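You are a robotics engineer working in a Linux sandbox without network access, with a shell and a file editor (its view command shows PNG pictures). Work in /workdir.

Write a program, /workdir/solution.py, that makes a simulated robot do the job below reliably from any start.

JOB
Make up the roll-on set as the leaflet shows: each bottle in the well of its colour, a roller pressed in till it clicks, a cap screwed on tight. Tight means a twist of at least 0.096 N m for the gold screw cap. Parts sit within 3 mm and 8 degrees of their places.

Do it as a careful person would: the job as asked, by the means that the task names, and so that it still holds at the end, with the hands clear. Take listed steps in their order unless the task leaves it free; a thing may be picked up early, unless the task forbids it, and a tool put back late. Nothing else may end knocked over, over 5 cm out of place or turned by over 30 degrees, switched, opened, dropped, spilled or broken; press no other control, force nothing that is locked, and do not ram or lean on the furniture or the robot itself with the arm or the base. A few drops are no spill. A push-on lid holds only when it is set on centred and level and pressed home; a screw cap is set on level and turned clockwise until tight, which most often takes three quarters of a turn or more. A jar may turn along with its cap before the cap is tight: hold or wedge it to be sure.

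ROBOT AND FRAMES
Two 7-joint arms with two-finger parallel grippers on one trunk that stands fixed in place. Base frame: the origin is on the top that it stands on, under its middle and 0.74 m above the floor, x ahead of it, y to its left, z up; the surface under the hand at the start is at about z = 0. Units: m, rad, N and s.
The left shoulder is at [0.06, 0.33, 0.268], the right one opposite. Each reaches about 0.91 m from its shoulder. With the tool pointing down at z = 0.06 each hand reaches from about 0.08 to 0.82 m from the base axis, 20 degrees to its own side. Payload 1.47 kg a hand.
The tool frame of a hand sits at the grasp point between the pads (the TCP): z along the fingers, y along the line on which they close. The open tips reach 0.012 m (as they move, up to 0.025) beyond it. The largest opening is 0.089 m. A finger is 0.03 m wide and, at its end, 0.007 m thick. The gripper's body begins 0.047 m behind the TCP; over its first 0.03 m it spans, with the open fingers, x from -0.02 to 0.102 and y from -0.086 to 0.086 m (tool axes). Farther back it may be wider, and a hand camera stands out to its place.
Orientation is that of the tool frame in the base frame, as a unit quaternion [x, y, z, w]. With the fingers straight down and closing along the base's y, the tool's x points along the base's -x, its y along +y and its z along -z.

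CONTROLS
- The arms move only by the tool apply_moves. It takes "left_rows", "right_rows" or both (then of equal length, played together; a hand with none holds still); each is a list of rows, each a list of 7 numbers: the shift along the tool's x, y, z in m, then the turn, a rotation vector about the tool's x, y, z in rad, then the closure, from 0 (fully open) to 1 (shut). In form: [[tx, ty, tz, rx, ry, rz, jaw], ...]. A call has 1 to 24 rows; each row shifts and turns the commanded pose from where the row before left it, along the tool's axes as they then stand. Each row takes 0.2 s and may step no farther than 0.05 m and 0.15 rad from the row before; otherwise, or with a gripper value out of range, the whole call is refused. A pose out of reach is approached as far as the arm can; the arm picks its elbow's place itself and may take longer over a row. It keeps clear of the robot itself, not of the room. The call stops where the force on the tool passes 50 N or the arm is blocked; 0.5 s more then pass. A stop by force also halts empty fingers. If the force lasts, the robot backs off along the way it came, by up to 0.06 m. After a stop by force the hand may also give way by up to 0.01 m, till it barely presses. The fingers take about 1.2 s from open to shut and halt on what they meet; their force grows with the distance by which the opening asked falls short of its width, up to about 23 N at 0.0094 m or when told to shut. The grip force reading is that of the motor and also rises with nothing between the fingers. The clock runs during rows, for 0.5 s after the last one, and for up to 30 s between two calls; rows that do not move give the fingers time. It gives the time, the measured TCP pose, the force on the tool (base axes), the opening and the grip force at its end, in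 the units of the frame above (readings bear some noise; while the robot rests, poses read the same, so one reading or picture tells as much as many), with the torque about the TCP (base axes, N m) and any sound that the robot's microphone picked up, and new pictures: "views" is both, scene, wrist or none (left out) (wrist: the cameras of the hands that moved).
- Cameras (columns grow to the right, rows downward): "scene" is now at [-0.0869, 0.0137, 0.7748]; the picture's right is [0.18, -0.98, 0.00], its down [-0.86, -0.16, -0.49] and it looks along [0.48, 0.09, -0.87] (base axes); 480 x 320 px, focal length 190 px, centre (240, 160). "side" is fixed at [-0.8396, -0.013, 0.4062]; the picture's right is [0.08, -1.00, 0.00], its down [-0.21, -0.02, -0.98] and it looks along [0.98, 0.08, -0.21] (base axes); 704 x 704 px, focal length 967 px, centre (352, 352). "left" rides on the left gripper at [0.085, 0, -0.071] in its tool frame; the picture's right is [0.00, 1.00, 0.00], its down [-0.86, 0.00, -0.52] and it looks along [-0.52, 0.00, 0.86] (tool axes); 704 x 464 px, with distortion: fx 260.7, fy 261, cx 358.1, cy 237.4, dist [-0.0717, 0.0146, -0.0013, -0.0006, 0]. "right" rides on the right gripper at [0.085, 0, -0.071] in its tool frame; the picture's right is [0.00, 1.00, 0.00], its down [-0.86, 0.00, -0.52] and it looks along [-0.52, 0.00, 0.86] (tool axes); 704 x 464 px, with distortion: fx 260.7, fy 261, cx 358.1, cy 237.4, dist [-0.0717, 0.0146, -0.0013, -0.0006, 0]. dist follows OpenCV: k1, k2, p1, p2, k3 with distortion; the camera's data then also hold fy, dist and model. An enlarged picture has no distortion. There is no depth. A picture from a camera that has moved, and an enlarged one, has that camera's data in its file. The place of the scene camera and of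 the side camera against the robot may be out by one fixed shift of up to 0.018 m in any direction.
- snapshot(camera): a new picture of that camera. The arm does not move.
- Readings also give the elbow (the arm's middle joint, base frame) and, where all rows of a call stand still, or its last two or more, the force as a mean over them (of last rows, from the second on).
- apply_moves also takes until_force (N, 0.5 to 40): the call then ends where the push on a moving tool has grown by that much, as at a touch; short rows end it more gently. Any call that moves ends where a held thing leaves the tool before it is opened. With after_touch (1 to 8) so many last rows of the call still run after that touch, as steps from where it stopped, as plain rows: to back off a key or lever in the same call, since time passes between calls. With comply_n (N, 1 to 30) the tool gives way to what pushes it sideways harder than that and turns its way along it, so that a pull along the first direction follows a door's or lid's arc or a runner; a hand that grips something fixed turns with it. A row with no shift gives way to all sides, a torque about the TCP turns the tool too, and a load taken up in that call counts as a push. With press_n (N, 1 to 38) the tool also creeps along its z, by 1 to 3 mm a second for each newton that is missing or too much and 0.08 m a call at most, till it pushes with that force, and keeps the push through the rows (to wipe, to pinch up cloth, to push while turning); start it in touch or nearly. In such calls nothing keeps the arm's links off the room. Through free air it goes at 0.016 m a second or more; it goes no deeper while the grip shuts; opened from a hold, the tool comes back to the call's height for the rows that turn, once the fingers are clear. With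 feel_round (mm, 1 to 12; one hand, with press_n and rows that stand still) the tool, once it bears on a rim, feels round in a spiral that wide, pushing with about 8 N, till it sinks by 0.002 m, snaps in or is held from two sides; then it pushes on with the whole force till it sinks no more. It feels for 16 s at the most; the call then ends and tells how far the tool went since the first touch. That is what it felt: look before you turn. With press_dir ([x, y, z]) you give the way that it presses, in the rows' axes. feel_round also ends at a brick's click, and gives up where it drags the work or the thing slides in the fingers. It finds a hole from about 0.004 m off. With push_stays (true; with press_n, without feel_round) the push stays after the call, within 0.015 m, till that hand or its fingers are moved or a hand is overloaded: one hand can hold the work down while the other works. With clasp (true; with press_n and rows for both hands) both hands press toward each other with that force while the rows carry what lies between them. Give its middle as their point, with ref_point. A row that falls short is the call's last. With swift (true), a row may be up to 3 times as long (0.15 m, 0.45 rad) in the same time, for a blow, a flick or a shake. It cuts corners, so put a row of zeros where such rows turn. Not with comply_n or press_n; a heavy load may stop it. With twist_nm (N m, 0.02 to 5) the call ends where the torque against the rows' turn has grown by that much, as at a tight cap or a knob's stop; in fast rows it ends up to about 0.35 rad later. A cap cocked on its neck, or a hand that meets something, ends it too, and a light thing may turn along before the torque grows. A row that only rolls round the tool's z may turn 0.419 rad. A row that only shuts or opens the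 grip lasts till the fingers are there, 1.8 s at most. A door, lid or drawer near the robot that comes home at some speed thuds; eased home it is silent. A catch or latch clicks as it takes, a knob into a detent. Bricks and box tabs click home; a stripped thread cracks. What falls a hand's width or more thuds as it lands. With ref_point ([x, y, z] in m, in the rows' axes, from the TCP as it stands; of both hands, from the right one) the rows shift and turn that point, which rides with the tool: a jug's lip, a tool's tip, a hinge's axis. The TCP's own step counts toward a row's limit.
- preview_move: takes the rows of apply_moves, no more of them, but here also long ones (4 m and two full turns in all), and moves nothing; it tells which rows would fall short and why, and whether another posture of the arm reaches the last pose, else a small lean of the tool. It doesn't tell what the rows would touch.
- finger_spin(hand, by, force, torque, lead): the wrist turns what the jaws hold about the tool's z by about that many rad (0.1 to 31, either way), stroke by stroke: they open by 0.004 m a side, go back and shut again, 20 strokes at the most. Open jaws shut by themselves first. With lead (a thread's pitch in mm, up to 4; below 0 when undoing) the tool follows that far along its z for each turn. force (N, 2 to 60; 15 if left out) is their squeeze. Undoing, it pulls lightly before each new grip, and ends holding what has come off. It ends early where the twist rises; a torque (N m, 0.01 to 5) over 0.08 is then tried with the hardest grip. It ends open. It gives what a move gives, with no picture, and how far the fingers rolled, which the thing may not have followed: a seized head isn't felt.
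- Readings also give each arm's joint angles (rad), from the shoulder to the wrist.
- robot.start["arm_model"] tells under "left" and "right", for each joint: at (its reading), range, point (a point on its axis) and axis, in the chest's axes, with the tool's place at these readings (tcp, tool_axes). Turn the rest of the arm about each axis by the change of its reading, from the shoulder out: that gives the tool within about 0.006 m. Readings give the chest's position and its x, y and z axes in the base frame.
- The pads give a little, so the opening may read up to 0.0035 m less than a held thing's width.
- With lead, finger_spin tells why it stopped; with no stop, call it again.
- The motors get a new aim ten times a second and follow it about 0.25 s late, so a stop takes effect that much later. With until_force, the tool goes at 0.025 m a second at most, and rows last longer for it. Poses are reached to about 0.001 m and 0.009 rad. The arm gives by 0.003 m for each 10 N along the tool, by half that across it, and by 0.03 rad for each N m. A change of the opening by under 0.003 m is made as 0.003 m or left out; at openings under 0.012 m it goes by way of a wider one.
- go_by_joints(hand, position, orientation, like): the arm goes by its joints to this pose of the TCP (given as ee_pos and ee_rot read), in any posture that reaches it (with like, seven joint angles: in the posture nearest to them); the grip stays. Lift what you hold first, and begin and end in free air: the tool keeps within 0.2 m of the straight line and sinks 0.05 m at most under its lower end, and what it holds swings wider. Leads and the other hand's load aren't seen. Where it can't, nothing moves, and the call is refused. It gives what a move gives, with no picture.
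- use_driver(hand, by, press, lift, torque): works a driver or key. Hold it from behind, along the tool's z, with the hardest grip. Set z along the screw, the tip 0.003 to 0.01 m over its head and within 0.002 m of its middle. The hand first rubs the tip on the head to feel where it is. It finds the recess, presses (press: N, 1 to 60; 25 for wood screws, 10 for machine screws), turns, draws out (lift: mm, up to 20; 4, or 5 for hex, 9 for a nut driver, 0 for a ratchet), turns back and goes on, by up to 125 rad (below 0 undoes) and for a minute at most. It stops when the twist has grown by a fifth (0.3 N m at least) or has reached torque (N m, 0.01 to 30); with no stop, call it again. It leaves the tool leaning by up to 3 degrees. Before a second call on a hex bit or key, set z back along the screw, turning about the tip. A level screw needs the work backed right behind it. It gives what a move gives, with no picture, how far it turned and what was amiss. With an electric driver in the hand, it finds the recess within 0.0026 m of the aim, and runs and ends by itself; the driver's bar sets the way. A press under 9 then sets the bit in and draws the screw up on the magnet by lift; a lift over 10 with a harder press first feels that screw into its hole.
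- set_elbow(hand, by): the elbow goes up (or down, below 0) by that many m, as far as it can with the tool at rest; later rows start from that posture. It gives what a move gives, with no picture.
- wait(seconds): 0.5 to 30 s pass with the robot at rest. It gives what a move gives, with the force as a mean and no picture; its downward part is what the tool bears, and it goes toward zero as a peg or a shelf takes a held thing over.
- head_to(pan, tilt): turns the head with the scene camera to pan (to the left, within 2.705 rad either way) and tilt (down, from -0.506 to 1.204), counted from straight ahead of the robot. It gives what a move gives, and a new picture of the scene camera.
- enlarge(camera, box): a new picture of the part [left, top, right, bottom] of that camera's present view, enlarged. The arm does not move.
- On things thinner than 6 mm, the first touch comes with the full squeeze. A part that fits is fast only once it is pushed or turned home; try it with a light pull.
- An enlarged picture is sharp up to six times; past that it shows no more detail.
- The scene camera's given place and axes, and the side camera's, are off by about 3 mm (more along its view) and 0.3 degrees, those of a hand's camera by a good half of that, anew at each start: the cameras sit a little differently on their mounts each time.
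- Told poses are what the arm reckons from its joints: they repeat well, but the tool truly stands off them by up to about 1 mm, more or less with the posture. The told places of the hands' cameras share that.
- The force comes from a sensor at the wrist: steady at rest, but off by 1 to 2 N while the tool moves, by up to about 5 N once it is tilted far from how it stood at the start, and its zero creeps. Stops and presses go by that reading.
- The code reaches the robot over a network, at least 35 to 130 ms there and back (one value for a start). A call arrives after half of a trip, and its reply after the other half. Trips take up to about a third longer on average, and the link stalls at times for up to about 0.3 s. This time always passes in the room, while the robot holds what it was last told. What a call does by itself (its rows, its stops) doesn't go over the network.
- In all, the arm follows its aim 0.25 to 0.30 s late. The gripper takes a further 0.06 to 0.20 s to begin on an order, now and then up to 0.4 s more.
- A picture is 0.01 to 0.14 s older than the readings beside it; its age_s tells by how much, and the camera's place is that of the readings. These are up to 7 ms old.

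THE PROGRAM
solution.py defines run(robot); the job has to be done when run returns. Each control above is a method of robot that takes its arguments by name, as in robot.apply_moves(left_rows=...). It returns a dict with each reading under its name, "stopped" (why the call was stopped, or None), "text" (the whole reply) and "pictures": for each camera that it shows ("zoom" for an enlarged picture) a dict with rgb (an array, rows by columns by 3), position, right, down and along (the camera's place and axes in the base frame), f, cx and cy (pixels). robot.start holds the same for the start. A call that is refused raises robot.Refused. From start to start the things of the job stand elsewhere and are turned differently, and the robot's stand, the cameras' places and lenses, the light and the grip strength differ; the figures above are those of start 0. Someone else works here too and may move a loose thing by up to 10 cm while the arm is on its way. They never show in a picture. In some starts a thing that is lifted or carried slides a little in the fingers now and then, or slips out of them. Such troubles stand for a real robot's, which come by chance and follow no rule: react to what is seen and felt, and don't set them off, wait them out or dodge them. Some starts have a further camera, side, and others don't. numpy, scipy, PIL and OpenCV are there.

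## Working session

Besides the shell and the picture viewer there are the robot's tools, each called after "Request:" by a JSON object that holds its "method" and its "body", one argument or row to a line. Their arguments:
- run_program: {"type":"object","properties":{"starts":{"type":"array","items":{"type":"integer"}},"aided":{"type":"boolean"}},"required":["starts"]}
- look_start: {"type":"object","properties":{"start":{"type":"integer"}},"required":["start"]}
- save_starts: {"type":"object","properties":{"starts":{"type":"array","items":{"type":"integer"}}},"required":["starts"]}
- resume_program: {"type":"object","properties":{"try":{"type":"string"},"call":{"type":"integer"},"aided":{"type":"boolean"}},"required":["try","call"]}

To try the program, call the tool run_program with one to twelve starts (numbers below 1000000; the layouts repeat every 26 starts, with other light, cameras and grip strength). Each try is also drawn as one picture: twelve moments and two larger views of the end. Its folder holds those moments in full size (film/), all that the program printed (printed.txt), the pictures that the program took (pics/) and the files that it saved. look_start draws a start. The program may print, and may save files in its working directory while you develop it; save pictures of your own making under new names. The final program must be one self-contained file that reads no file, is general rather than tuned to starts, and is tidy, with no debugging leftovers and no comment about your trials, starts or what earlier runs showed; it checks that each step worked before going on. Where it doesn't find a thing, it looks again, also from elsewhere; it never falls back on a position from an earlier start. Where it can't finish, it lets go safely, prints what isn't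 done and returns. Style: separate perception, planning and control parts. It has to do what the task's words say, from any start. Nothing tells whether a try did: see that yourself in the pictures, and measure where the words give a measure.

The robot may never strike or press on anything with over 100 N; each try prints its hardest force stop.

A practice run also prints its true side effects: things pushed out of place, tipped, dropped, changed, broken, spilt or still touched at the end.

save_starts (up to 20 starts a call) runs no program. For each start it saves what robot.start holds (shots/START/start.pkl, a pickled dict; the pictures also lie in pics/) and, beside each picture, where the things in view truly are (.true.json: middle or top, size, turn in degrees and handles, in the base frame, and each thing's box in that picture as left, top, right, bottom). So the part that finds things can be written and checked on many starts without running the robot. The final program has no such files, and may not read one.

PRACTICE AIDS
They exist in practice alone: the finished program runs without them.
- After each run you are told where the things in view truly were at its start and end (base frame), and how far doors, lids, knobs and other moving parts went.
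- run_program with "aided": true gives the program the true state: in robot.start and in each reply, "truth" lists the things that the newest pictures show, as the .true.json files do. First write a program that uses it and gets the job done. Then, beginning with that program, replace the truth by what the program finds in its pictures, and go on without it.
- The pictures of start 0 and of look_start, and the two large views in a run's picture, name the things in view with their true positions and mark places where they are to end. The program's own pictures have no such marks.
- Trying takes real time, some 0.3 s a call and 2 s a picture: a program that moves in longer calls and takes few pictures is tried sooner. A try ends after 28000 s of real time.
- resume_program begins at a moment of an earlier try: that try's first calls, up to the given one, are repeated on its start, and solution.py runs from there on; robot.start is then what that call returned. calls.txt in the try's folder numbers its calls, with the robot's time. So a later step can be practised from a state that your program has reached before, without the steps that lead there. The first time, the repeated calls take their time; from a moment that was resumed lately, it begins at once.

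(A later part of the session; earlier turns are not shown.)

```bash
cd /workdir; cat dev/src/10_geometry.py dev/src/20_models.py
```

```text
"""Make up the roll-on set: bottles into their wells, rollers pressed in, caps screwed tight.

The file has five parts:
  GEOMETRY    poses, convex solids and the shapes of the things
  PERCEPTION  finding things in pictures by colour and outline
  PLANNING    arm kinematics, clearances, paths, grasps and hand-to-hand passes
  CONTROL     the robot's calls
  JOB         the leaflet's steps, each with its checks and its ways to recover

Lengths are in metres; poses are 4 x 4 matrices in the base frame.
"""
import functools
import itertools
from dataclasses import dataclass, field, replace

import cv2
import numpy as np
from scipy.spatial import ConvexHull
from scipy.spatial.transform import Rotation

# ======================================================================================
# GEOMETRY
# ======================================================================================

MM = 1e-3
DEG = np.pi / 180
X, Y, Z = np.eye(3)


def norm(v):
    return np.linalg.norm(v, axis=-1)


def unit(v):
    v = np.asarray(v, float)
    return v / np.maximum(norm(v), 1e-12)[..., None]


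def pose(position=(0, 0, 0), rotation=np.eye(3)):
    matrix = np.eye(4)
    matrix[:3, :3], matrix[:3, 3] = rotation, position
    return matrix


def turn(axis, angle):
    return Rotation.from_rotvec(np.multiply(axis, angle)).as_matrix()


def frame(z, toward_x):
    """The rotation with this z axis whose x axis points as near to `toward_x` as it can."""
    z = unit(z)
    x = unit(toward_x - z * np.dot(toward_x, z))
    return np.column_stack([x, np.cross(z, x), z])


def heading(angle):
    return np.array([np.cos(angle), np.sin(angle), 0.0])


def inverse(matrix):
    return pose(-matrix[:3, :3].T @ matrix[:3, 3], matrix[:3, :3].T)


def to_world(matrix, points):
    return np.asarray(points) @ matrix[:3, :3].T + matrix[:3, 3]


def to_local(matrix, points):
    return (np.asarray(points) - matrix[:3, 3]) @ matrix[:3, :3]


def shifted(matrix, offset):
    return pose(matrix[:3, 3] + offset, matrix[:3, :3])


def angle_between(a, b):
    return np.arccos(np.clip(np.dot(unit(a), unit(b)), -1, 1))


def rotation_between(a, b):
    """The rotation vector, in the axes of pose `a`, that turns it like pose `b`."""
    return Rotation.from_matrix(a[:3, :3].T @ b[:3, :3]).as_rotvec()


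def between(a, b, share):
    position = a[:3, 3] + share * (b[:3, 3] - a[:3, 3])
    return pose(position, a[:3, :3] @ turn(rotation_between(a, b), share))


class Solid:
    """A rigid shape: a union of convex pieces, each given by its corner points."""

    def __init__(self, *pieces):
        hulls = [ConvexHull(piece) for piece in pieces]
        self.pieces = [hull.points[hull.vertices] for hull in hulls]
        self.planes = [np.unique(hull.equations.round(6), axis=0) for hull in hulls]
        self.corners = np.vstack(self.pieces)
        self.low, self.high = self.corners.min(0), self.corners.max(0)

    def distance(self, points):
        """Signed distance of points from the solid; far out, that from its bounding box."""
        beyond = np.maximum(self.low - points, points - self.high)
        distance = norm(np.maximum(beyond, 0)) + np.minimum(beyond.max(-1), 0)
        near = distance < 0.4 * (self.high - self.low).max()
        if near.any() and (len(self.planes) > 1 or len(self.planes[0]) > 6):
            by_piece = [(points[near] @ p[:, :3].T + p[:, 3]).max(-1) for p in self.planes]
            distance[near] = np.maximum(distance[near], np.min(by_piece, axis=0))
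        return distance


@dataclass(eq=False)
class Body:
    """A solid at a pose."""
    name: str
    solid: Solid
    pose: np.ndarray

    @property
    def centre(self):
        return self.pose[:3, 3]

    @property
    def axis(self):
        return self.pose[:3, 2]

    def distance(self, points):
        return self.solid.distance(to_local(self.pose, points))


def block(x, y, z):
    """Corners of a box that spans these ranges, given in mm."""
    return np.array(list(itertools.product(x, y, z)), float) * MM


def lathe(*profile, sides=32):
    """Corners of a body turned about z from (radius, height) pairs, given in mm."""
    angles = np.arange(sides) * 2 * np.pi / sides
    return np.array([(r * np.cos(a), r * np.sin(a), z) for r, z in profile for a in angles]) * MM


def square(*profile):
    """Corners of a square body from (half width, height) pairs, given in mm."""
    return np.vstack([block((-h, h), (-h, h), (z,)) for h, z in profile])


# --- The parts. Each has its origin at its middle and its z axis toward its top. ---

BOTTLE = Solid(square((14.1, -33), (14.1, 18.2), (11.8, 21.3)), lathe((9.2, 21), (9.2, 32.5), (8.7, 33)))
ROLLER_SHELL = Solid(lathe((4.6, -12), (5.65, -10.3), (5.65, -3)), lathe((9, -3), (9, -1.4)),
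                     lathe((7.1, -1.4), (7.1, 7), (6, 8.1)))
ROLLER = Solid(*ROLLER_SHELL.pieces, lathe(*[(5 * np.cos(a), 7 + 5 * np.sin(a)) for a in np.linspace(0.2, 1.5, 5)]))
FLANGE_UNDERSIDE = -3 * MM
CAP = Solid(lathe((12.5, -16), (13, -15.5), (13, 15.2), (12.2, 16)))


@dataclass(frozen=True, eq=False)
class Kind:
    """A kind of part.

    `shell` is the portion that shows its colour, and `rests` are the tilts at which it can lie or stand.
    The hand that fits it holds it from the top down to the height `upper`; a hand that passes it on
    holds it from the bottom up to `lower`. `widths` are those of its upper, lower and widest portion.
    """
    name: str
    solid: Solid
    shell: Solid
    rests: tuple
    round: bool
    upper: float
    lower: float
    widths: tuple

    @property
    def length(self):
        return 2 * self.solid.high[2]


BOTTLES = Kind("bottle", BOTTLE, BOTTLE, (0, 90 * DEG), False, 2 * MM, -3 * MM, (0.028, 0.028, 0.028))
ROLLERS = Kind("roller", ROLLER, ROLLER_SHELL, (0, 100.5 * DEG, 180 * DEG), True, -1 * MM, -4.3 * MM, (0.014, 0.011, 0.018))
CAPS = Kind("cap", CAP, CAP, (0, 90 * DEG, 180 * DEG), True, -1 * MM, -4.5 * MM, (0.026, 0.026, 0.026))
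OIL_COLOURS = ("red", "green", "blue", "purple")
KIND_OF_COLOUR = {**dict.fromkeys(OIL_COLOURS, BOTTLES), "pale": ROLLERS, "gold": CAPS}


class Part(Body):
    """A part of the set. Its colour tells its kind; `flat` says that it rests on a level surface."""

    def __init__(self, colour, at, flat=False):
        self.colour, self.kind, self.flat = colour, KIND_OF_COLOUR[colour], flat
        super().__init__(f"{colour} {self.kind.name}", self.kind.solid, at)


# --- The board, in its own frame: origin on the table, x along the wells, y to the front. ---

BOARD_TOP = 0.009
RACK_TOP = 0.021
STAND_TOP = 0.039
WELL_PITCH = 0.064
WELL_FLOOR = 0.019
WELL_OFFSETS = WELL_PITCH * np.array([-1.5, -0.5, 0.5, 1.5])
WELL_FRAME = Solid(square((22.75, -0.05), (22.75, 0.05)))
FURNITURE = {
    "table": Solid(block((-600, 605), (-400, 445), (-100, 0))),
    "board": Solid(block((-360, 360), (-75, 75), (-20, 9))),
    "stand": Solid(block((-135, 135), (-38, 38), (0, 39))),
    "near rack": Solid(block((-270, -170), (23, 57), (0, 21))),
    "far rack": Solid(block((170, 270), (23, 57), (0, 21))),
    "back wall": Solid(block((-2000, 2000), (-600, -400), (-100, 2000))),
    "shelf": Solid(np.vstack([block((-1000, 600), (-400,), (650, 1200)), block((-1000, 600), (-110,), (730, 1200))])),
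    "headroom": Solid(block((-2000, 2000), (-2000, 2000), (760, 1200))),
    "chair": Solid(block((-1100, -620), (-400, -280), (-700, 230))),
    "end wall": Solid(block((602, 800), (-2000, 2000), (-100, 2000))),
}

# --- The leaflet on its easel: origin at the middle of its foot, y to the front. ---

LEAFLET_FOOT = Solid(np.vstack([block((-210, 210), (0,), (0, 2)), block((-210, 210), (-57,), (100,))]))
LEAFLET = Solid(np.vstack([block((-210, 210), (0, -193), (0, 2)), block((-210, 210), (-152,), (265,))]))
UNSEEN = Solid(block((150, 1500), (-1500, 1500), (-100, 268)))

# --- The robot's own fixed parts; the mast turns with the head. ---

MAST = Solid(lathe((50, 0), (50, 47), (43, 90), sides=12), block((-100, 70), (-31, 31), (88, 118)),
             np.vstack([block((-19, 19), (-19, 19), (110,)), block((-145, -100), (-22, 22), (760,))]))
ARM_FOOT = Solid(lathe((65, 0), (65, 10), sides=12), lathe((50, 0), (50, 160), (62, 230), (62, 330), sides=12))

# --- The gripper, in the tool frame. ---

FULL_OPENING = 0.0888
FINGER_HALF_WIDTH = 0.015
CAMERA_MOUNT = pose((0.085, 0, -0.071), frame([-0.5177, 0, 0.8556], Y))


def tip_reach(opening):
    """How far the fingertips stand beyond the TCP: the fingers swing on links."""
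    return np.sqrt(0.0535 ** 2 - ((opening - 0.0179) / 2) ** 2) - 0.028


def finger_plate(inner, outer, half_width, end):
    """Corners of a finger's plate with its rounded end, in mm from the pad's face and from the tip."""
    arc = [(half_width - 3.4 * (1 - np.cos(a)), end - 3.4 * (1 - np.sin(a))) for a in np.linspace(0, np.pi / 2, 5)]
    return np.array([(side * x, y, z) for x, z in arc + [(half_width, -36)] for side in (-1, 1) for y in (inner, outer)]) * MM


def fingers(opening):
    """The two fingers at this opening: pad, plate and backing bar of each."""
    one = [finger_plate(0.3, 2.5, 14.55, -1.6), finger_plate(2.5, 7.55, 15, 0), block((-7, 7), (7.55, 14.5), (-45, -9.2))]
    return Solid(*[(piece + (0, opening / 2, tip_reach(opening))) * (1, side, 1) for side in (-1, 1) for piece in one])
```

```bash
cd /workdir; cat dev/src/30_view.py dev/src/32_find.py
```

```text
# ======================================================================================
# PERCEPTION
# ======================================================================================

# A pixel has a colour where all of its margins are positive. After white balance, warm is
# log(red / green), yellow is log(green / blue), and light is log(green / the picture's usual green).
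COLOUR_MARGINS = {
    "red": lambda warm, yellow, light: (warm - 0.58, 0.55 * warm - yellow + 0.05, yellow + 0.25, light + warm + 0.6),
    "green": lambda warm, yellow, light: (-warm - 0.22, yellow - 0.05, light + 1.4),
    "blue": lambda warm, yellow, light: (-yellow - 0.3, -warm + 0.02, light - yellow + 0.9),
    "purple": lambda warm, yellow, light: (-yellow - 0.25, warm - 0.1, light - yellow + 0.9),
    "gold": lambda warm, yellow, light: (yellow - 1.3 * warm - 0.2, warm + 0.12, light + 0.2 + yellow),
    "pale": lambda warm, yellow, light: (0.105 - warm, warm + 0.12, 0.19 - np.abs(yellow), light + 0.2),
    "grey": lambda warm, yellow, light: (0.35 - warm - yellow, 0.09 - warm + 0.4 * yellow, yellow + 0.1),
    "black": lambda warm, yellow, light: (-0.35 - light - 1.5 * warm,),
}
# Shaded and slanted faces take on the wood's hue. They count where they join a patch of the plain colour.
FAINT_MARGINS = {
    "red": lambda warm, yellow, light: (warm - 0.45 * yellow - 0.27, warm - 0.25, yellow + 0.25),
    "green": lambda warm, yellow, light: (0.4 * yellow - 0.08 - warm, 0.03 - warm, yellow - 0.03),
    "blue": lambda warm, yellow, light: (-yellow - 0.06, 0.25 - warm),
    "purple": lambda warm, yellow, light: (warm - yellow - 0.2, 0.05 - yellow, 0.1 - yellow - 0.4 * warm, warm),
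    "pale": lambda warm, yellow, light: (0.35 - warm - yellow, 0.09 - warm + 0.4 * yellow, yellow + 0.1, light + 0.55),
}


@dataclass
class Camera:
    """What is known of a hand's camera: the colour of white in it, and how far it sits off its told place."""
    white: np.ndarray = field(default_factory=lambda: np.array([189.0, 170.0, 148.0]))
    offset: np.ndarray = field(default_factory=lambda: np.zeros(3))


class View:
    """A picture without lens distortion, with the place it was taken from and the bodies that screen it."""

    def __init__(self, picture, camera):
        self.f, self.middle = picture["f"], np.array([picture["cx"], picture["cy"]]) - 0.5
        self.rgb = np.ascontiguousarray(picture["rgb"])
        if picture.get("dist") is not None:
            told, plain = (np.array([[self.f, 0, self.middle[0]], [0, fy, self.middle[1]], [0, 0, 1]])
                           for fy in (picture["fy"], self.f))
            self.rgb = cv2.undistort(self.rgb, told, np.array(picture["dist"], float), None, plain)
        axes = Rotation.from_matrix(np.column_stack([picture["right"], picture["down"], picture["along"]]))
        self.tool = pose(picture["position"], axes.as_matrix()) @ inverse(CAMERA_MOUNT)
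        self.pose = self.tool @ shifted(CAMERA_MOUNT, camera.offset)
        self.white, self.size = camera.white, np.array(self.rgb.shape[1::-1])
        self.masks, self.screens = {}, []

    @property
    def eye(self):
        return self.pose[:3, 3]

    def project(self, points):
        local = to_local(self.pose, points)
        return self.middle + self.f * local[..., :2] / np.maximum(local[..., 2:], 0.01)

    def pixel_size(self, point):
        return max(to_local(self.pose, point)[2], 0.01) / self.f

    def on_level(self, pixels, height):
        """Where the rays through these pixels meet a level plane."""
        rays = (np.asarray(pixels, float) - self.middle) / self.f @ self.pose[:3, :2].T + self.pose[:3, 2]
        return self.eye + rays * (height - self.eye[2]) / np.minimum(rays[..., 2:], -1e-3)

    def shows(self, pixels, border=0):
        return ((pixels >= border) & (pixels <= self.size - 1 - border)).all(-1)

    def unscreened(self, points):
        rays = points + np.linspace(0, 0.08, 30)[:, None, None] * unit(self.eye - points)
        clear = np.ones(len(points), bool)
        for screen in self.screens:
            clear &= screen.distance(rays).min(0) > -0.2 * MM
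        return clear

    def logs(self):
        """The logarithms of the smoothed, white-balanced picture."""
        smooth = cv2.GaussianBlur(self.rgb.astype(np.float32), (0, 0), 1.0 if self.f > 400 else 0.6)
        return np.log(smooth / self.white.astype(np.float32) + 0.012)

    def mask(self, colour):
        """The patches of a colour, with their holes filled."""
        if colour not in self.masks:
            red, green, blue = cv2.split(self.logs())
            wood = (red - green)[::4, ::4] > 0.12
            usual = np.median(green[::4, ::4][wood]) if wood.mean() > 0.05 else -0.8
            hues = red - green, green - blue, green - usual
            mask = (np.min(COLOUR_MARGINS[colour](*hues), axis=0) > 0).astype(np.uint8)
            if colour in FAINT_MARGINS and self.f > 400:
                _, labels = cv2.connectedComponents(mask | (np.min(FAINT_MARGINS[colour](*hues), axis=0) > 0))
                plain = np.bincount(labels.ravel(), mask.ravel()) > 0.3 * np.bincount(labels.ravel())
                mask |= plain[labels]
            if self.f > 400:
                mask = cv2.morphologyEx(cv2.medianBlur(mask, 3), cv2.MORPH_CLOSE, np.ones((3, 3)))
            patches = cv2.findContours(mask, cv2.RETR_EXTERNAL, cv2.CHAIN_APPROX_SIMPLE)[0]
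            filled = [patch for patch in patches if colour != "pale" or cv2.contourArea(patch) < 0.1 * mask.size]
            self.masks[colour] = cv2.drawContours(mask, filled, -1, 255, cv2.FILLED) | mask * 255
        return self.masks[colour]

    def covered(self, bodies, margin=0):
        """The pixels that these bodies cover, widened by a margin in pixels."""
        mask = np.zeros(self.rgb.shape[:2], np.uint8)
        for body in bodies:
            for piece in body.solid.pieces:
                points = to_world(body.pose, piece)
                if to_local(self.pose, points)[:, 2].max() > 0.01:
                    cv2.fillConvexPoly(mask, cv2.convexHull(self.project(points).round().astype(np.int32)), 1)
        return cv2.dilate(mask, np.ones((2 * margin + 1,) * 2)) > 0


def sample(image, pixels):
    return cv2.remap(image, pixels.astype(np.float32), None, cv2.INTER_LINEAR, borderMode=cv2.BORDER_REPLICATE)


def outline(view, solid, at, count=70):
    """Points on a solid's outline in a view, with their pixels and outward normals."""
    polygons = []
    for piece in solid.pieces:
        points = to_world(at, piece)
        pixels = view.project(points)
        ring = cv2.convexHull(pixels.astype(np.float32), returnPoints=False)[:, 0]
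        ring = np.append(ring, ring[0])
        edges = np.diff(pixels[ring], axis=0)
        lengths = np.maximum(norm(edges), 1e-9)
        polygons.append((points[ring], pixels[ring[:-1]], edges[:, ::-1] * (1, -1) / lengths[:, None], lengths))
    spacing = max(polygon[3].sum() for polygon in polygons) / count
    found = []
    for i, (corners, _, normals, lengths) in enumerate(polygons):
        ends = np.cumsum(lengths)
        along = np.arange(spacing / 2, ends[-1], spacing)
        edge = np.searchsorted(ends, along)
        points = corners[edge + 1] + ((ends[edge] - along) / lengths[edge])[:, None] * (corners[edge] - corners[edge + 1])
        pixels, outside = view.project(points), np.ones(len(points), bool)
        for _, starts, others, _ in polygons[:i] + polygons[i + 1:]:
            outside &= (pixels @ others.T - (starts * others).sum(1)).max(1) > 0.1 * spacing
        found.append((points[outside], pixels[outside], normals[edge[outside]]))
    return [np.vstack(column) for column in zip(*found)]


def nearest_edges(mask, pixels, normals, reach):
    """Along each normal, how far out the mask ends, and how cleanly; `reach` is in pixels."""
    steps, width = 10, 3
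    spacing = max(reach / steps, 0.8)
    offsets = (np.arange(-steps - width, steps + width) + 0.5) * spacing
    profiles = sample(mask, pixels[:, None] + offsets[:, None] * normals[:, None]) / 255
    sums = np.hstack([np.zeros((len(pixels), 1)), np.cumsum(profiles, axis=1)])
    inside, outside = sums[:, width:-width] - sums[:, :-2 * width], sums[:, 2 * width:] - sums[:, width:-width]
    places = np.arange(-steps, steps + 1)
    best = np.argmax((inside - outside) * np.exp(-0.5 * (places / steps) ** 2), axis=1)
    inside, outside = (side[np.arange(len(pixels)), best] for side in (inside, outside))
    return (places[best] + inside + outside - width) * spacing, np.maximum(inside - outside, 0) / width


@dataclass
class Fit:
    """A fitted pose, and in each view the share of its visible outline that lies on edges of the mask."""
    pose: np.ndarray
    shares: list

    @property
    def share(self):
        return float(np.mean(self.shares))


def fit(sightings, guess, spread, reaches, axes=np.eye(3)):
    """Move a pose until outlines match the masks.

    Each sighting is (view, colour, solid). `spread` is how far the pose may be from the guess, as
    three shifts and three turns along `axes`; `reaches` is how far each round looks for edges.
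    Each view may be off sideways as a whole, the more the farther away it is, and its mask may be a
    little too wide or too narrow.
    """
    at, slips, slack = guess, np.zeros((len(sightings), 3)), []
    for view, _, _ in sightings:
        sideways = 0.15 * MM + 0.003 * abs(norm(view.eye - guess[:3, 3]) - 0.12)
        slack += [sideways, sideways, view.pixel_size(guess[:3, 3])]
    stiffness = np.r_[spread, slack] ** -2.0
    for reach in reaches:
        strain = np.r_[(at[:3, 3] - guess[:3, 3]) @ axes, guess[:3, :3] @ rotation_between(guess, at) @ axes, slips.ravel()]
        matrix, pull, shares = np.diag(stiffness), -stiffness * strain, []
        for i, (view, colour, solid) in enumerate(sightings):
            size = view.pixel_size(at[:3, 3])
            points, pixels, normals = outline(view, solid, at)
            pixels = pixels + (slips[i, :2] + slips[i, 2] * normals) / size
            misses, clarity = nearest_edges(view.mask(colour), pixels, normals, reach / size)
            misses = misses * size
            tolerance = max(0.35 * reach, 0.8 * size)
            seen = view.shows(pixels, 2) & view.unscreened(points)
            weights = seen * clarity ** 2 / (1 + (misses / tolerance) ** 2) ** 2
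            matches = seen * (clarity > 0.5) * np.exp(-0.5 * (misses / (1.5 * tolerance)) ** 2)
            shares.append(matches.sum() / max(seen.sum(), (0.3 if view.screens else 0.8) * len(seen)))
            across = np.column_stack([normals, -(normals * (pixels - view.middle)).sum(1) / view.f]) @ view.pose[:3, :3].T
            slopes = np.zeros((len(points), len(stiffness)))
            slopes[:, :6] = np.hstack([across @ axes, np.cross(points - at[:3, 3], across) @ axes])
            slopes[:, 6 + 3 * i:9 + 3 * i] = np.column_stack([normals, np.ones(len(normals))])
            weights = weights * 12 / len(points) / (0.1 * reach + 0.3 * size) ** 2
            matrix += slopes.T * weights @ slopes
            pull += slopes.T * weights @ misses
        step = np.linalg.solve(matrix, pull)
        at = pose(at[:3, 3] + axes @ step[:3], turn(axes @ step[3:6], 1) @ at[:3, :3])
        slips += step[6:].reshape(-1, 3)
    return Fit(at, shares)


def spread(shift, turning):
    """How far a pose may move: three shifts in mm and three turns in degrees."""
    return np.r_[np.broadcast_to(shift, 3) * MM, np.broadcast_to(turning, 3) * DEG]


ROUGH = np.array([12, 10, 7, 5, 3]) * MM
FINE = np.array([5, 3, 2, 1.5, 1.2, 1.2]) * MM


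def patches(view, colour, hidden=None):
    """The pixels of each patch of a colour."""
    mask = view.mask(colour) if hidden is None else view.mask(colour) * ~hidden
    _, labels, stats, _ = cv2.connectedComponentsWithStats(mask)
    return [np.argwhere(labels == label)[:, ::-1] for label in np.flatnonzero(stats[1:, cv2.CC_STAT_AREA] > 20) + 1]


def facing_area(view, point, pixels):
    """The area, square to the line of sight at a point, that so many pixels cover."""
    local = to_local(view.pose, point)
    return pixels * (local[2] / view.f) ** 2 * local[2] / norm(local)


def well_frame(offset):
    return Solid(WELL_FRAME.corners + (offset, 0, 0))


def find_stand(view):
    """The board's pose and each colour's offset along it, from the row of four coloured well frames."""
    spots = []
    for colour in OIL_COLOURS:
        found = [(view.on_level(patch.mean(0), STAND_TOP), len(patch)) for patch in patches(view, colour)]
        sized = [(facing_area(view, point, area), point) for point, area in found]
        sized = sorted((pair for pair in sized if 0.0006 < pair[0] < 0.003), key=lambda pair: -pair[0])
        spots.append([point for _, point in sized[:5]])
    best, least = None, 0.006
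    for row in itertools.product(*spots):
        row = np.array(row)
        middle = row.mean(0)
        along = np.linalg.svd(row - middle)[2][0]
        along = along if np.cross(Z, along) @ middle < 0 else -along
        offsets = WELL_OFFSETS[np.argsort(np.argsort(row @ along))]
        miss = norm(middle + np.outer(offsets, along) - row).max()
        if miss < least:
            best, least = (pose(middle * (1, 1, 0), frame(Z, along)), dict(zip(OIL_COLOURS, offsets))), miss
    return best


def refine_stand(views, board, wells, close=False):
    """The board's pose from its well frames; a close view also tells how its height and level stand to the arm."""
    sightings = [(view, colour, well_frame(offset)) for view in views for colour, offset in wells.items()]
    freedom = spread((10, 10, 1.5), (0.25, 0.25, 5)) if close else spread((30, 30, 0.01), (0.01, 0.01, 10))
    found = fit(sightings, shifted(board, STAND_TOP * Z), freedom, np.r_[ROUGH, FINE[:5 if close else 2]])
    return Fit(found.pose @ pose(-STAND_TOP * Z), found.shares)


def white_of(view, board):
    """The colour of the stand's white marble in a view."""
    rim = [(u, v, STAND_TOP) for u in np.linspace(-0.13, 0.13, 60) for v in (-0.033, -0.029, 0.029, 0.033)]
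    pixels = view.project(to_world(board, rim))
    colours = sample(view.rgb, pixels[view.shows(pixels)][None])[0].astype(float)
    return np.median(colours[colours.sum(1) >= np.median(colours.sum(1))], axis=0)


def find_leaflet(views, board):
    """The leaflet, from where its pale sheet ends against the wood behind the board."""
    foot = np.array([(x, 0, 0) for x in np.linspace(-0.2, 0.2, 21)])
    sides = np.array([(x, -0.57 * z, z) for x in (-0.21, 0.21) for z in np.linspace(0.01, 0.08, 6)])
    inward = np.vstack([np.tile((0, -0.004, 0.007), (len(foot), 1)), -0.008 * np.sign(sides[:, :1]) * X])
    edge = np.vstack([foot, sides])
    grid = np.array(list(itertools.product(np.arange(-0.2, 0.2, 0.008), np.arange(-0.3, -0.07, 0.006), [0])))
    best, most = None, 0
    for yaw in np.arange(-20, 21, 2) * DEG:
        scores = np.zeros(len(grid))
        for view, side in itertools.product(views, (1, -1)):
            pixels = view.project(to_world(board, grid[:, None] + (edge + side * inward) @ turn(Z, yaw).T))
            scores += side * (sample(view.mask("pale"), pixels) * view.shows(pixels)).mean(1)
        if scores.max() > most:
            best, most = board @ pose(grid[scores.argmax()], turn(Z, yaw)), scores.max()
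    if best is None:
        return None
    found = fit([(view, "pale", LEAFLET_FOOT) for view in views], best, spread((30, 30, 0.01), (0.01, 0.01, 10)), np.r_[ROUGH, FINE[:2]])
    return Body("leaflet", LEAFLET, found.pose) if max(found.shares) > 0.15 else None


def camera_offset(view, opening):
    """How far the camera sits from its told place, judged by where it shows the fingertips."""
    found = fit([(view, "black", fingers(opening))], view.tool, spread(10, 0.01), np.r_[ROUGH[2:], FINE], view.tool[:3, :3])
    return -to_local(view.tool, found.pose[:3, 3]), found.share
```

```bash
cd /workdir; cat dev/src/34_parts.py dev/src/36_scene.py
```

```text
GOOD_SHARE = 0.6


def spots(view, colour, board, known):
    """The pixel of each patch on the table that could be a part of this colour and is none of the known bodies."""
    kind, hidden, found = KIND_OF_COLOUR[colour], view.covered(known, margin=2), []
    if kind is not BOTTLES:
        hidden |= cv2.dilate(np.max([view.mask(oil) for oil in OIL_COLOURS], axis=0), np.ones((5, 5))) > 0
    for patch in patches(view, colour, hidden):
        middle = patch.mean(0)
        point = view.on_level(middle, 0.02)
        size = facing_area(view, point, len(patch)) / (kind.widths[2] * kind.length)
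        if FURNITURE["table"].distance(to_local(board, point[None]))[0] > 0.021 or not 0.25 < size < 4:
            continue
        if kind is BOTTLES or size < 1.6:
            found.append(middle)
        else:
            along = (patch - middle) @ np.linalg.eigh(np.cov(patch.T))[1][:, 1]
            found += [patch[side * along > 0].mean(0) for side in (-1, 1)]
    return found


def resting_height(kind, rotation):
    return -(kind.solid.corners @ rotation[2]).min()


def resting_rotations(kind):
    """Ways in which a part can stand or lie, spaced closely enough for a fit to reach those between."""
    for tilt in kind.rests:
        if abs(np.sin(tilt)) > 0.1:
            yaws = np.arange(0, 180 if kind is CAPS else 360, 45)
        else:
            yaws = (0,) if kind.round else (0, 30, 60)
        yield from (turn(Z, yaw * DEG) @ turn(Y, tilt) for yaw in yaws)


def loose_spread(kind, shift, turning):
    """The spread of a pose along the part's own axes; a round part need not turn about its axis."""
    return spread(shift, (turning, turning, 0.01 if kind.round else turning))


def look_alikes(kind, at):
    """Poses whose outline may pass for that of the given one."""
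    level = frame(at[:3, 2], X + 0.1 * Z if abs(at[2, 2]) > 0.9 else Z)[:, 1]
    yield from (pose(at[:3, 3], turn(level, angle * DEG) @ at[:3, :3]) for angle in (-25, 25))
    if kind is BOTTLES:
        yield at @ pose(rotation=turn(Z, 45 * DEG))
        yield at @ pose((0, 0, -0.011), turn(X, np.pi))
    if kind is ROLLERS:
        yield at @ pose((0, 0, -0.004), turn(X, np.pi))


def improved(kind, sightings, found):
    """The best fit among a given one and those that start from its look-alikes."""
    for _ in range(3):
        others = [fit(sightings, at, loose_spread(kind, 8, 20), np.r_[ROUGH[2:4], FINE], at[:3, :3])
                  for at in look_alikes(kind, found.pose)]
        best = max(others, key=lambda other: other.share)
        if best.share < found.share + 0.015:
            break
        found = best
    return found


def identify(colour, view, pixel, views, board):
    """The part that makes a patch at a pixel of one view, fitted in the views that show its place; or None."""
    kind, place = KIND_OF_COLOUR[colour], view.on_level(pixel, 0.02)
    views = [other for other in views if other.shows(other.project(place), 0.02 / other.pixel_size(place))]
    sightings = [(other, colour, kind.shell) for other in views]
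    if not sightings:
        return None
    fits = []
    for rotation in resting_rotations(kind):
        guess = pose(view.on_level(pixel, resting_height(kind, rotation) + BOARD_TOP / 2), rotation)
        fits.append(fit(sightings, guess, spread((20, 20, 6), (15, 15, 40)), ROUGH))
    fits = [fit(sightings, rough.pose, loose_spread(kind, 6, 20), FINE, rough.pose[:3, :3])
            for rough in sorted(fits, key=lambda rough: -rough.share)[:4]]
    best = max(fits, key=lambda found: found.share)
    best = improved(kind, sightings, best) if best.share > 0.35 else best
    if best.share < GOOD_SHARE and max(best.shares) < GOOD_SHARE + 0.15:
        return None
    return right_way_round(at_rest(Part(colour, best.pose), sightings, best.share, board), views)


def at_rest(part, sightings, share, board):
    """The part laid flat on the surface under it, if the views agree with that; else as it is."""
    kind, tilt = part.kind, angle_between(part.axis, Z)
    rest = min(kind.rests, key=lambda rest: abs(rest - tilt))
    standing = abs(np.sin(rest)) < 0.1
    axis = np.cos(rest) * Z + np.sin(rest) * unit(part.axis * (1, 1, 0))
    rotation = frame(axis, part.pose[:3, 0] if standing else Z)
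    under = to_local(board, part.centre * (1, 1, 0))[None]
    level = max(solid.high[2] for name, solid in FURNITURE.items() if name == "table" or solid.distance(under)[0] < 1e-6)
    height = level + resting_height(kind, rotation)
    if kind is ROLLERS and rest == 0 and level == RACK_TOP:
        height = level - FLANGE_UNDERSIDE
    if abs(rest - tilt) > (15 if standing else 7) * DEG or abs(height - part.centre[2]) > 6 * MM:
        return part
    found = fit(sightings, pose((*part.centre[:2], height), rotation), flat_spread(3), FINE)
    return Part(part.colour, found.pose, flat=True) if found.share > share - (0.12 if standing else 0.05) else part


def flat_spread(shift):
    return spread((shift, shift, 0.3), (0.3, 0.3, 10))


def right_way_round(part, views):
    """A cap's outline is the same from both ends: turn it so that its open end is where the views show it."""
    if part.kind is CAPS and sum(mouth_evidence(view, part.pose) for view in views) < 0:
        return Part(part.colour, part.pose @ pose(rotation=turn(X, np.pi)), part.flat)
    return part


def mouth_evidence(view, cap):
    """How much a view speaks for the cap's open end being where its pose has it (below 0: against)."""
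    toward = unit(to_local(cap, view.eye))[2]
    angles = np.linspace(0, 2 * np.pi, 40, endpoint=False)
    rings = np.array([[(r * np.cos(a), r * np.sin(a), np.sign(toward) * CAP.high[2]) for a in angles] for r in (8 * MM, 11 * MM)])
    pixels = view.project(to_world(cap, rings))
    if not view.shows(pixels).all() or (sample(view.mask("gold"), pixels[1:]) > 0).mean() < 0.7:
        return 0.0
    inner, rim = sample(view.logs(), pixels)
    contrast = np.percentile(norm(inner - rim), 60)
    return -toward * abs(toward) * np.clip(np.log(contrast / 0.45 + 1e-3), -1, 1)


def refit(part, view):
    """The part as a close view shows it, or None if it is not where it was."""
    freedom = flat_spread(3) if part.flat else spread((2.5, 2.5, 2), 4)
    found = fit([(view, part.colour, part.kind.shell)], part.pose, freedom, FINE)
    if found.share < GOOD_SHARE or norm(found.pose[:3, 3] - part.centre) > 5 * MM:
        return None
    return Part(part.colour, found.pose, part.flat)


def fit_held(part, tool, views, sideways):
    """A part that a tool holds, as the views show it; or None. It may have slid or swung between the pads."""
    sightings, axes = [(view, part.colour, part.kind.shell) for view in views], tool[:3, :3]
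    rough = fit(sightings, part.pose, spread((4, sideways, 4), (2, 12, 2)), ROUGH[2:], axes)
    start = shifted(rough.pose, (part.centre - rough.pose[:3, 3]) / 2)
    found = fit(sightings, rough.pose, spread((2, sideways, 2), (1, 6, 1)), FINE, axes)
    print('   held', np.round(found.shares, 2), (found.pose[:3, 3] - part.centre) @ axes * 1e3)
    return Part(part.colour, found.pose) if min(found.shares) > 0.45 else None


def find_parts(colours, stations, board, known):
    """The parts of these colours; each station is a wide view and the enlarged views taken with it."""
    parts = []
    for colour, (wide, _), _ in itertools.product(colours, stations, range(2)):
        for pixel in spots(wide, colour, board, known + parts):
            place = wide.on_level(pixel, 0.02)
            views = [min(zooms, key=lambda zoom: norm(zoom.project(place) - zoom.size / 2)) for _, zooms in stations if zooms]
            part = identify(colour, wide, pixel, views, board)
            if part and all(other.distance(part.centre[None])[0] > 0.003 for other in known + parts if isinstance(other, Part)):
                parts.append(part)
    return parts


class Scene:
    """What is known of the table: the furniture, the loose parts and what stands in each well."""

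    def __init__(self, arms, head_pan):
        self.robot_bodies = [Body("mast", MAST, pose(rotation=turn(Z, head_pan)))] + [arm.foot for arm in arms]
        self.board, self.wells = None, {}
        self.leaflet = Body("unseen things", UNSEEN, np.eye(4))
        self.loose = []
        self.stacks = {colour: [] for colour in OIL_COLOURS}

    def furniture(self):
        if self.board is None:
            return [self.leaflet, *self.robot_bodies]
        return [Body(name, solid, self.board) for name, solid in FURNITURE.items()] + [self.leaflet, *self.robot_bodies]

    def fitted(self):
        return [part for stack in self.stacks.values() for part in stack]

    def bodies(self, but=None):
        return self.furniture() + self.fitted() + [part for part in self.loose if part is not but]

    def known(self):
        """The bodies that stay put and whose colours could be taken for those of a loose part."""
        frames = [Body("well frame", well_frame(offset), shifted(self.board, STAND_TOP * Z)) for offset in self.wells.values()]
        return frames + [Body("stand", FURNITURE["stand"], self.board), self.leaflet, *self.robot_bodies, *self.fitted()]

    def well(self, colour):
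        """The pose of a bottle that stands in the well of a colour."""
        return self.board @ pose((self.wells[colour], 0, WELL_FLOOR + BOTTLES.length / 2))
```

```bash
cd /workdir; cat dev/src/40_arm.py
```

```text
# ======================================================================================
# PLANNING
# ======================================================================================

def about(axis, angles):
    """Rotations about y (axis 1) or z (axis 2), one for each angle."""
    angles = np.asarray(angles, float)
    i, j = (axis + 1) % 3, (axis + 2) % 3
    matrices = np.zeros(angles.shape + (3, 3))
    matrices[..., axis, axis] = 1
    matrices[..., i, i] = matrices[..., j, j] = np.cos(angles)
    matrices[..., j, i] = np.sin(angles)
    matrices[..., i, j] = -np.sin(angles)
    return matrices


def wrapped(angles):
    return (angles + np.pi) % (2 * np.pi) - np.pi


class Arm:
    """Kinematics of one arm, whose joints turn about z, y, z, y, z, y, z when it stands upright."""

    LIMIT_MARGIN = np.array([0.2, 0.2, 0.2, 0.07, 0.2, 0.15, 0.12])
    LINK_RADII = np.array([0.095, 0.06, 0.065, 0.082, 0.06, 0.052, 0.052, 0.058, 0.048, 0.042])

    def __init__(self, model, chest):
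        points, axes = np.array(model["point"]) + chest, unit(model["axis"])
        upright, tool = np.eye(4), pose(np.array(model["tcp"]) + chest, np.array(model["tool_axes"]).T)
        joints, self.signs = [], np.ones(7)
        for i, reading in enumerate(model["at"]):
            point, axis = to_world(upright, points[i]), upright[:3, :3] @ axes[i]
            joints.append(point)
            self.signs[i] = np.sign(axis[2 - i % 2])
            back = turn(axis, -reading)
            upright = pose(point - back @ point, back) @ upright
        tool = upright @ tool
        self.shoulder = joints[1]
        self.upper, self.fore, self.last = joints[3] - joints[1], joints[5] - joints[3], tool[:3, 3] - joints[5]
        self.tool_axes = np.round(tool[:3, :3])
        self.low = np.array(model["range"])[:, 0] + self.LIMIT_MARGIN
        self.high = np.array(model["range"])[:, 1] - self.LIMIT_MARGIN
        self.foot = Body("arm foot", ARM_FOOT, pose(self.shoulder * (1, 1, 0)))

    def forward(self, postures):
        """Tool poses, and the centres of the spheres that cover the links, for joint angles."""
        q = np.atleast_2d(postures) * self.signs
        upper = about(2, q[:, 0]) @ about(1, q[:, 1]) @ about(2, q[:, 2])
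        fore = upper @ about(1, q[:, 3])
        last = fore @ about(2, q[:, 4]) @ about(1, q[:, 5])
        elbow = self.shoulder + upper @ self.upper
        wrist = elbow + fore @ self.fore
        tools = np.tile(np.eye(4), (len(q), 1, 1))
        tools[:, :3, :3] = last @ about(2, q[:, 6]) @ self.tool_axes
        tools[:, :3, 3] = wrist + last @ self.last
        links = [self.shoulder + upper @ (self.upper * share) for share in ((0, 0, 0), (0, 0, 0.38), (0.4, 0, 0.68))]
        links += [elbow] + [wrist - fore @ (self.fore * (0, 0, share)) for share in (0.72, 0.48, 0.24, 0)]
        links += [wrist + last @ (self.last * share) for share in ((0.9, 0, 0.03), (1, 0, 0.26))]
        return tools, np.stack(links, axis=1)

    def tool(self, posture):
        return self.forward(posture)[0][0]

    def postures(self, tool, step=0.04):
        """All postures that reach a tool pose, sampled along the last joint's range."""
        q7 = np.arange(-np.pi, np.pi, step)
        last = tool[:3, :3] @ self.tool_axes.T @ about(2, -q7)
        span = tool[:3, 3] - last @ self.last - self.shoulder
        lengths = norm(self.upper), norm(self.fore)
        bend = (norm(span) ** 2 - lengths[0] ** 2 - lengths[1] ** 2) / (2 * lengths[0] * lengths[1])
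        straight = np.arctan2(self.upper[0], self.upper[2]) - np.arctan2(self.fore[0], self.fore[2])
        q4 = straight + np.arccos(np.clip(bend, -1, 1))
        in_fore = about(1, -q4) @ self.upper + self.fore
        in_last = np.einsum("nji,nj->ni", last, span)
        lean = in_fore[:, 2] / np.hypot(in_last[:, 0], in_last[:, 2])
        solvable = (np.abs(bend) < 0.97) & (np.abs(lean) < 1)
        found = []
        for wrist_side in (-1, 1):
            q6 = wrapped(wrist_side * np.arccos(np.clip(lean, -1, 1)) - np.arctan2(in_last[:, 0], in_last[:, 2]))
            turned = np.einsum("nij,nj->ni", about(1, q6), in_last)
            q5 = np.arctan2(in_fore[:, 1], in_fore[:, 0]) - np.arctan2(turned[:, 1], turned[:, 0])
            upper = last @ about(1, -q6) @ about(2, -q5) @ about(1, -q4)
            for side in (-1, 1):
                q1 = np.arctan2(side * upper[:, 1, 2], side * upper[:, 0, 2])
                q2 = side * np.arccos(np.clip(upper[:, 2, 2], -1, 1))
                q3 = np.arctan2(side * upper[:, 2, 1], -side * upper[:, 2, 0])
                found.append(np.column_stack([q1, q2, q3, q4, wrapped(q5), q6, q7])[solvable])
        found = np.vstack(found) * self.signs
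        return found[((found > self.low) & (found < self.high)).all(1)]

    def follow(self, posture, tool):
        """The posture that the arm slides into when its tool moves a short way to this pose."""
        posture = np.array(posture, float)
        for _ in range(6):
            tools = self.forward(np.vstack([posture, posture + 1e-4 * np.eye(7)]))[0]
            turns = Rotation.from_matrix(tool[:3, :3] @ tools[:, :3, :3].transpose(0, 2, 1)).as_rotvec()
            misses = np.hstack([tool[:3, 3] - tools[:, :3, 3], 0.3 * turns])
            slope = (misses[0] - misses[1:]).T / 1e-4
            posture += slope.T @ np.linalg.solve(slope @ slope.T + 1e-4 * np.eye(6), misses[0])
        in_range = (posture > self.low - 0.7 * self.LIMIT_MARGIN) & (posture < self.high + 0.7 * self.LIMIT_MARGIN)
        return posture if in_range.all() and norm(misses[0]) < MM else None


ARM_BERTH = 0.03
ELBOW_LIMIT = -0.105


def awkwardness(postures):
    """How far postures are from the plain one with the elbow up and the wrist unturned."""
    q = np.abs(postures)
    return 0.8 * q[..., 2] ** 2 + 0.12 * q[..., 4] ** 2 + 0.3 * np.maximum(q[..., 1] - 0.9, 0) ** 2


def travel(start, postures):
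    """A measure of the time and the sweep that it takes to go from one posture to others."""
    change = np.abs(postures - start)
    return 0.4 * change.max(-1) + 0.12 * change[..., :6].sum(-1)


def hand_spheres(opening, fine=False):
    """Spheres (x, y, z, radius) that cover the gripper; `fine` gives the fingers as surface points."""
    half, tip = opening / 2 / MM, tip_reach(opening) / MM
    spheres = [(0, y, z, r) for y in (-28, 0, 28) for z, r in ((-68, 25), (-95, 30))]
    spheres += [(0, -12, -132, 38), (0, 12, -132, 38), (-38, 0, -86, 22), (-38, 0, -105, 22),
                (87, 0, -73, 21), (62, 0, -98, 13)]
    finger = [(0, half + 11, tip - 45, 15), (0, half + 26, tip - 62, 13), (0, half + 33, tip - 80, 13)]
    if fine:
        finger += [(x, half + y, tip - z, 0) for x in np.linspace(-15, 15, 7) for y in (0, 7.5)
                   for z in ((0 if abs(x) < 15 else 2), 6, 12, 19, 27, 36)]
        finger += [(x, half + 10.5, tip - z, 4.5) for x in (-3.5, 3.5) for z in (12, 18, 25, 32)]
    else:
        finger += [(x, half + 4, tip - z, 10) for x in (-8, 8) for z in (7, 24)]
    spheres += [(x, side * y, z, r) for x, y, z, r in finger for side in (-1, 1)]
    return np.array(spheres) * MM


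def cover(body):
    """Spheres (x, y, z, radius) that cover a part."""
    radius, half_length = norm(body.solid.corners[:, :2]).max(), body.solid.high[2]
    heights = np.linspace(-1, 1, 3) * (half_length - 0.6 * radius)
    return np.column_stack([to_world(body.pose, np.outer(heights, Z)), np.full(3, 1.1 * radius)])


def placed(tools, spheres):
    """Centres of the tool's spheres for each tool pose."""
    return spheres[:, :3] @ tools[:, :3, :3].transpose(0, 2, 1) + tools[:, None, :3, 3]


def gaps_to(bodies, centres, radii, horizon=0.06):
    """For each row of spheres, its least distance from the bodies, up to the horizon."""
    gaps = np.full(len(centres), horizon)
    if not len(centres):
        return gaps
    low, high = centres.min((0, 1)), centres.max((0, 1))
    middle, extent = (low + high)[None] / 2, norm(high - low) / 2 + np.max(radii) + horizon
    for body in bodies:
        if body.distance(middle)[0] < extent:
            gaps = np.minimum(gaps, (body.distance(centres) - radii).min(-1))
    return gaps


def gaps_between(centres, radii, others, other_radii):
    """For each row of spheres, its least distance from the other spheres."""
    squared = (centres ** 2).sum(-1)[..., None] + (others ** 2).sum(-1)[..., None, :]
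    distances = np.sqrt(np.maximum(squared - 2 * centres @ np.swapaxes(others, -1, -2), 0))
    return (distances - radii[:, None] - other_radii).min((1, 2))


class Space:
    """The room that one arm has, with the things about it and the other arm at rest."""

    def __init__(self, arm, spheres, bodies, other=None):
        self.arm, self.spheres, self.bodies, self.other = arm, spheres, bodies, other

    def occupied(self, posture, wide=0.0):
        """Centres and radii of the spheres that cover the arm and its hand, with a `wide` berth round the links."""
        tools, links = self.arm.forward(posture)
        return np.vstack([links[0], placed(tools, self.spheres)[0]]), np.r_[Arm.LINK_RADII + wide, self.spheres[:, 3]]

    def gaps(self, postures, with_hand=True):
        """The clearance of each posture; without the hand, only the hand's to the robot counts."""
        tools, links = self.arm.forward(postures)
        hand, hand_radii, link_radii = placed(tools, self.spheres), self.spheres[:, 3], Arm.LINK_RADII
        outer, outer_radii = np.hstack([links[:, 6:], hand]), np.r_[link_radii[6:], hand_radii]
        gaps = [gaps_to(self.bodies, links[:, 2:], link_radii[2:]),
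                gaps_to([self.arm.foot], outer, outer_radii),
                gaps_between(hand, hand_radii, links[:, :6], link_radii[:6]),
                links[:, 3, 0] - ELBOW_LIMIT]
        if with_hand:
            gaps.append(gaps_to(self.bodies, hand, hand_radii))
        if self.other is not None:
            gaps.append(gaps_between(links, link_radii, *self.other))
            if with_hand:
                gaps.append(gaps_between(hand, hand_radii, *self.other))
        return np.min(gaps, axis=0)

    def best_posture(self, tool, start, margin=0.012, then=()):
        """The cheapest clear posture for a tool pose from which the tool can go on straight to `then`."""
        postures = self.arm.postures(tool)
        if not len(postures):
            return None, np.inf
        costs = awkwardness(postures) + travel(start, postures)
        order = np.argsort(costs)[:160]
        postures, gaps = postures[order], self.gaps(postures[order], with_hand=False)
        costs = np.where(gaps > margin, costs[order] + 30 * np.maximum(0.04 - gaps, 0), np.inf)
        for i in np.argsort(costs)[:24:4]:
            if np.isfinite(costs[i]) and all(self.leads_to(postures[i], goal, margin) for goal in then):
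                return postures[i], costs[i]
        return None, np.inf

    def leads_to(self, posture, tool, margin):
        end = self.arm.follow(posture, tool)
        return end is not None and self.gaps(end, with_hand=False)[0] > margin / 2

    def advance(self, a, b, margin):
        """The farthest posture on the even way from a to b that is reached clear of things, or None.

        Both a and b count as clear; where one of them has less room than the margin, the way may too.
        """
        postures = np.linspace(a, b, int(np.abs(b - a).max() / 0.03) + 3)
        tips, gaps = self.arm.forward(postures)[0][:, :3, 3], self.gaps(postures)
        leaving, arriving = (np.minimum(gaps[end] + 0.1 * norm(tips - tips[end]), margin) for end in (0, -1))
        if (gaps >= np.minimum(leaving, arriving) - 0.002).all():
            return b
        good = np.flatnonzero(np.cumprod(gaps >= leaving - 0.002) * (gaps >= leaving))
        return postures[good[-2]] if len(good) > 4 else None

    def grow(self, tree, target, margin):
        """Add to a tree of ways the one that comes nearest to a posture, and return it."""
        way = tree[np.argmin(travel(np.array([way[-1] for way in tree]), target))]
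        end = self.advance(way[-1], target, margin)
        if end is not None:
            tree.append(way + [end])
            return tree[-1]
        return None

    def path(self, start, goal, margin, seed=0):
        """Postures to pass on the way to the goal, found by growing a tree from each end; or None."""
        random, trees = np.random.default_rng(seed), ([[start]], [[goal]])
        raised = (self.arm.follow(q, shifted(self.arm.tool(q), rise * Z)) for rise in (0.05, 0.12) for q in (start, goal))
        drawn = (np.clip(start + random.random(7) * (goal - start) + random.normal(0, 0.25 + i / 500, 7), self.arm.low, self.arm.high)
                 for i in range(500))
        for i, target in enumerate(itertools.chain([goal], raised, drawn)):
            if i and (target is None or self.gaps(target)[0] < margin):
                continue
            first = (i + 1) % 2 if i else 0
            way = self.grow(trees[first], target, margin)
            other = way and self.grow(trees[1 - first], way[-1], margin)
            if other and other[-1] is way[-1]:
                return self.smoothed((way + other[-2::-1])[::1 - 2 * first], margin)
        return None

    def smoothed(self, postures, margin):
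        kept, i = [], 0
        while i < len(postures) - 1:
            j = next(j for j in range(len(postures) - 1, i, -1)
                     if j == i + 1 or self.advance(postures[i], postures[j], margin) is postures[j])
            kept += self.legs(postures[i], postures[j])
            i = j
        return kept

    def legs(self, a, b):
        """The even way from a to b, cut so that the tool keeps near the straight line in each leg."""
        tips = self.arm.forward(np.linspace(a, b, 13))[0][:, :3, 3]
        bulge, sag = norm(tips - np.linspace(tips[0], tips[-1], 13)).max(), tips[[0, -1], 2].min() - tips[:, 2].min()
        return [b] if bulge < 0.15 and sag < 0.035 else self.legs(a, (a + b) / 2) + self.legs((a + b) / 2, b)
```

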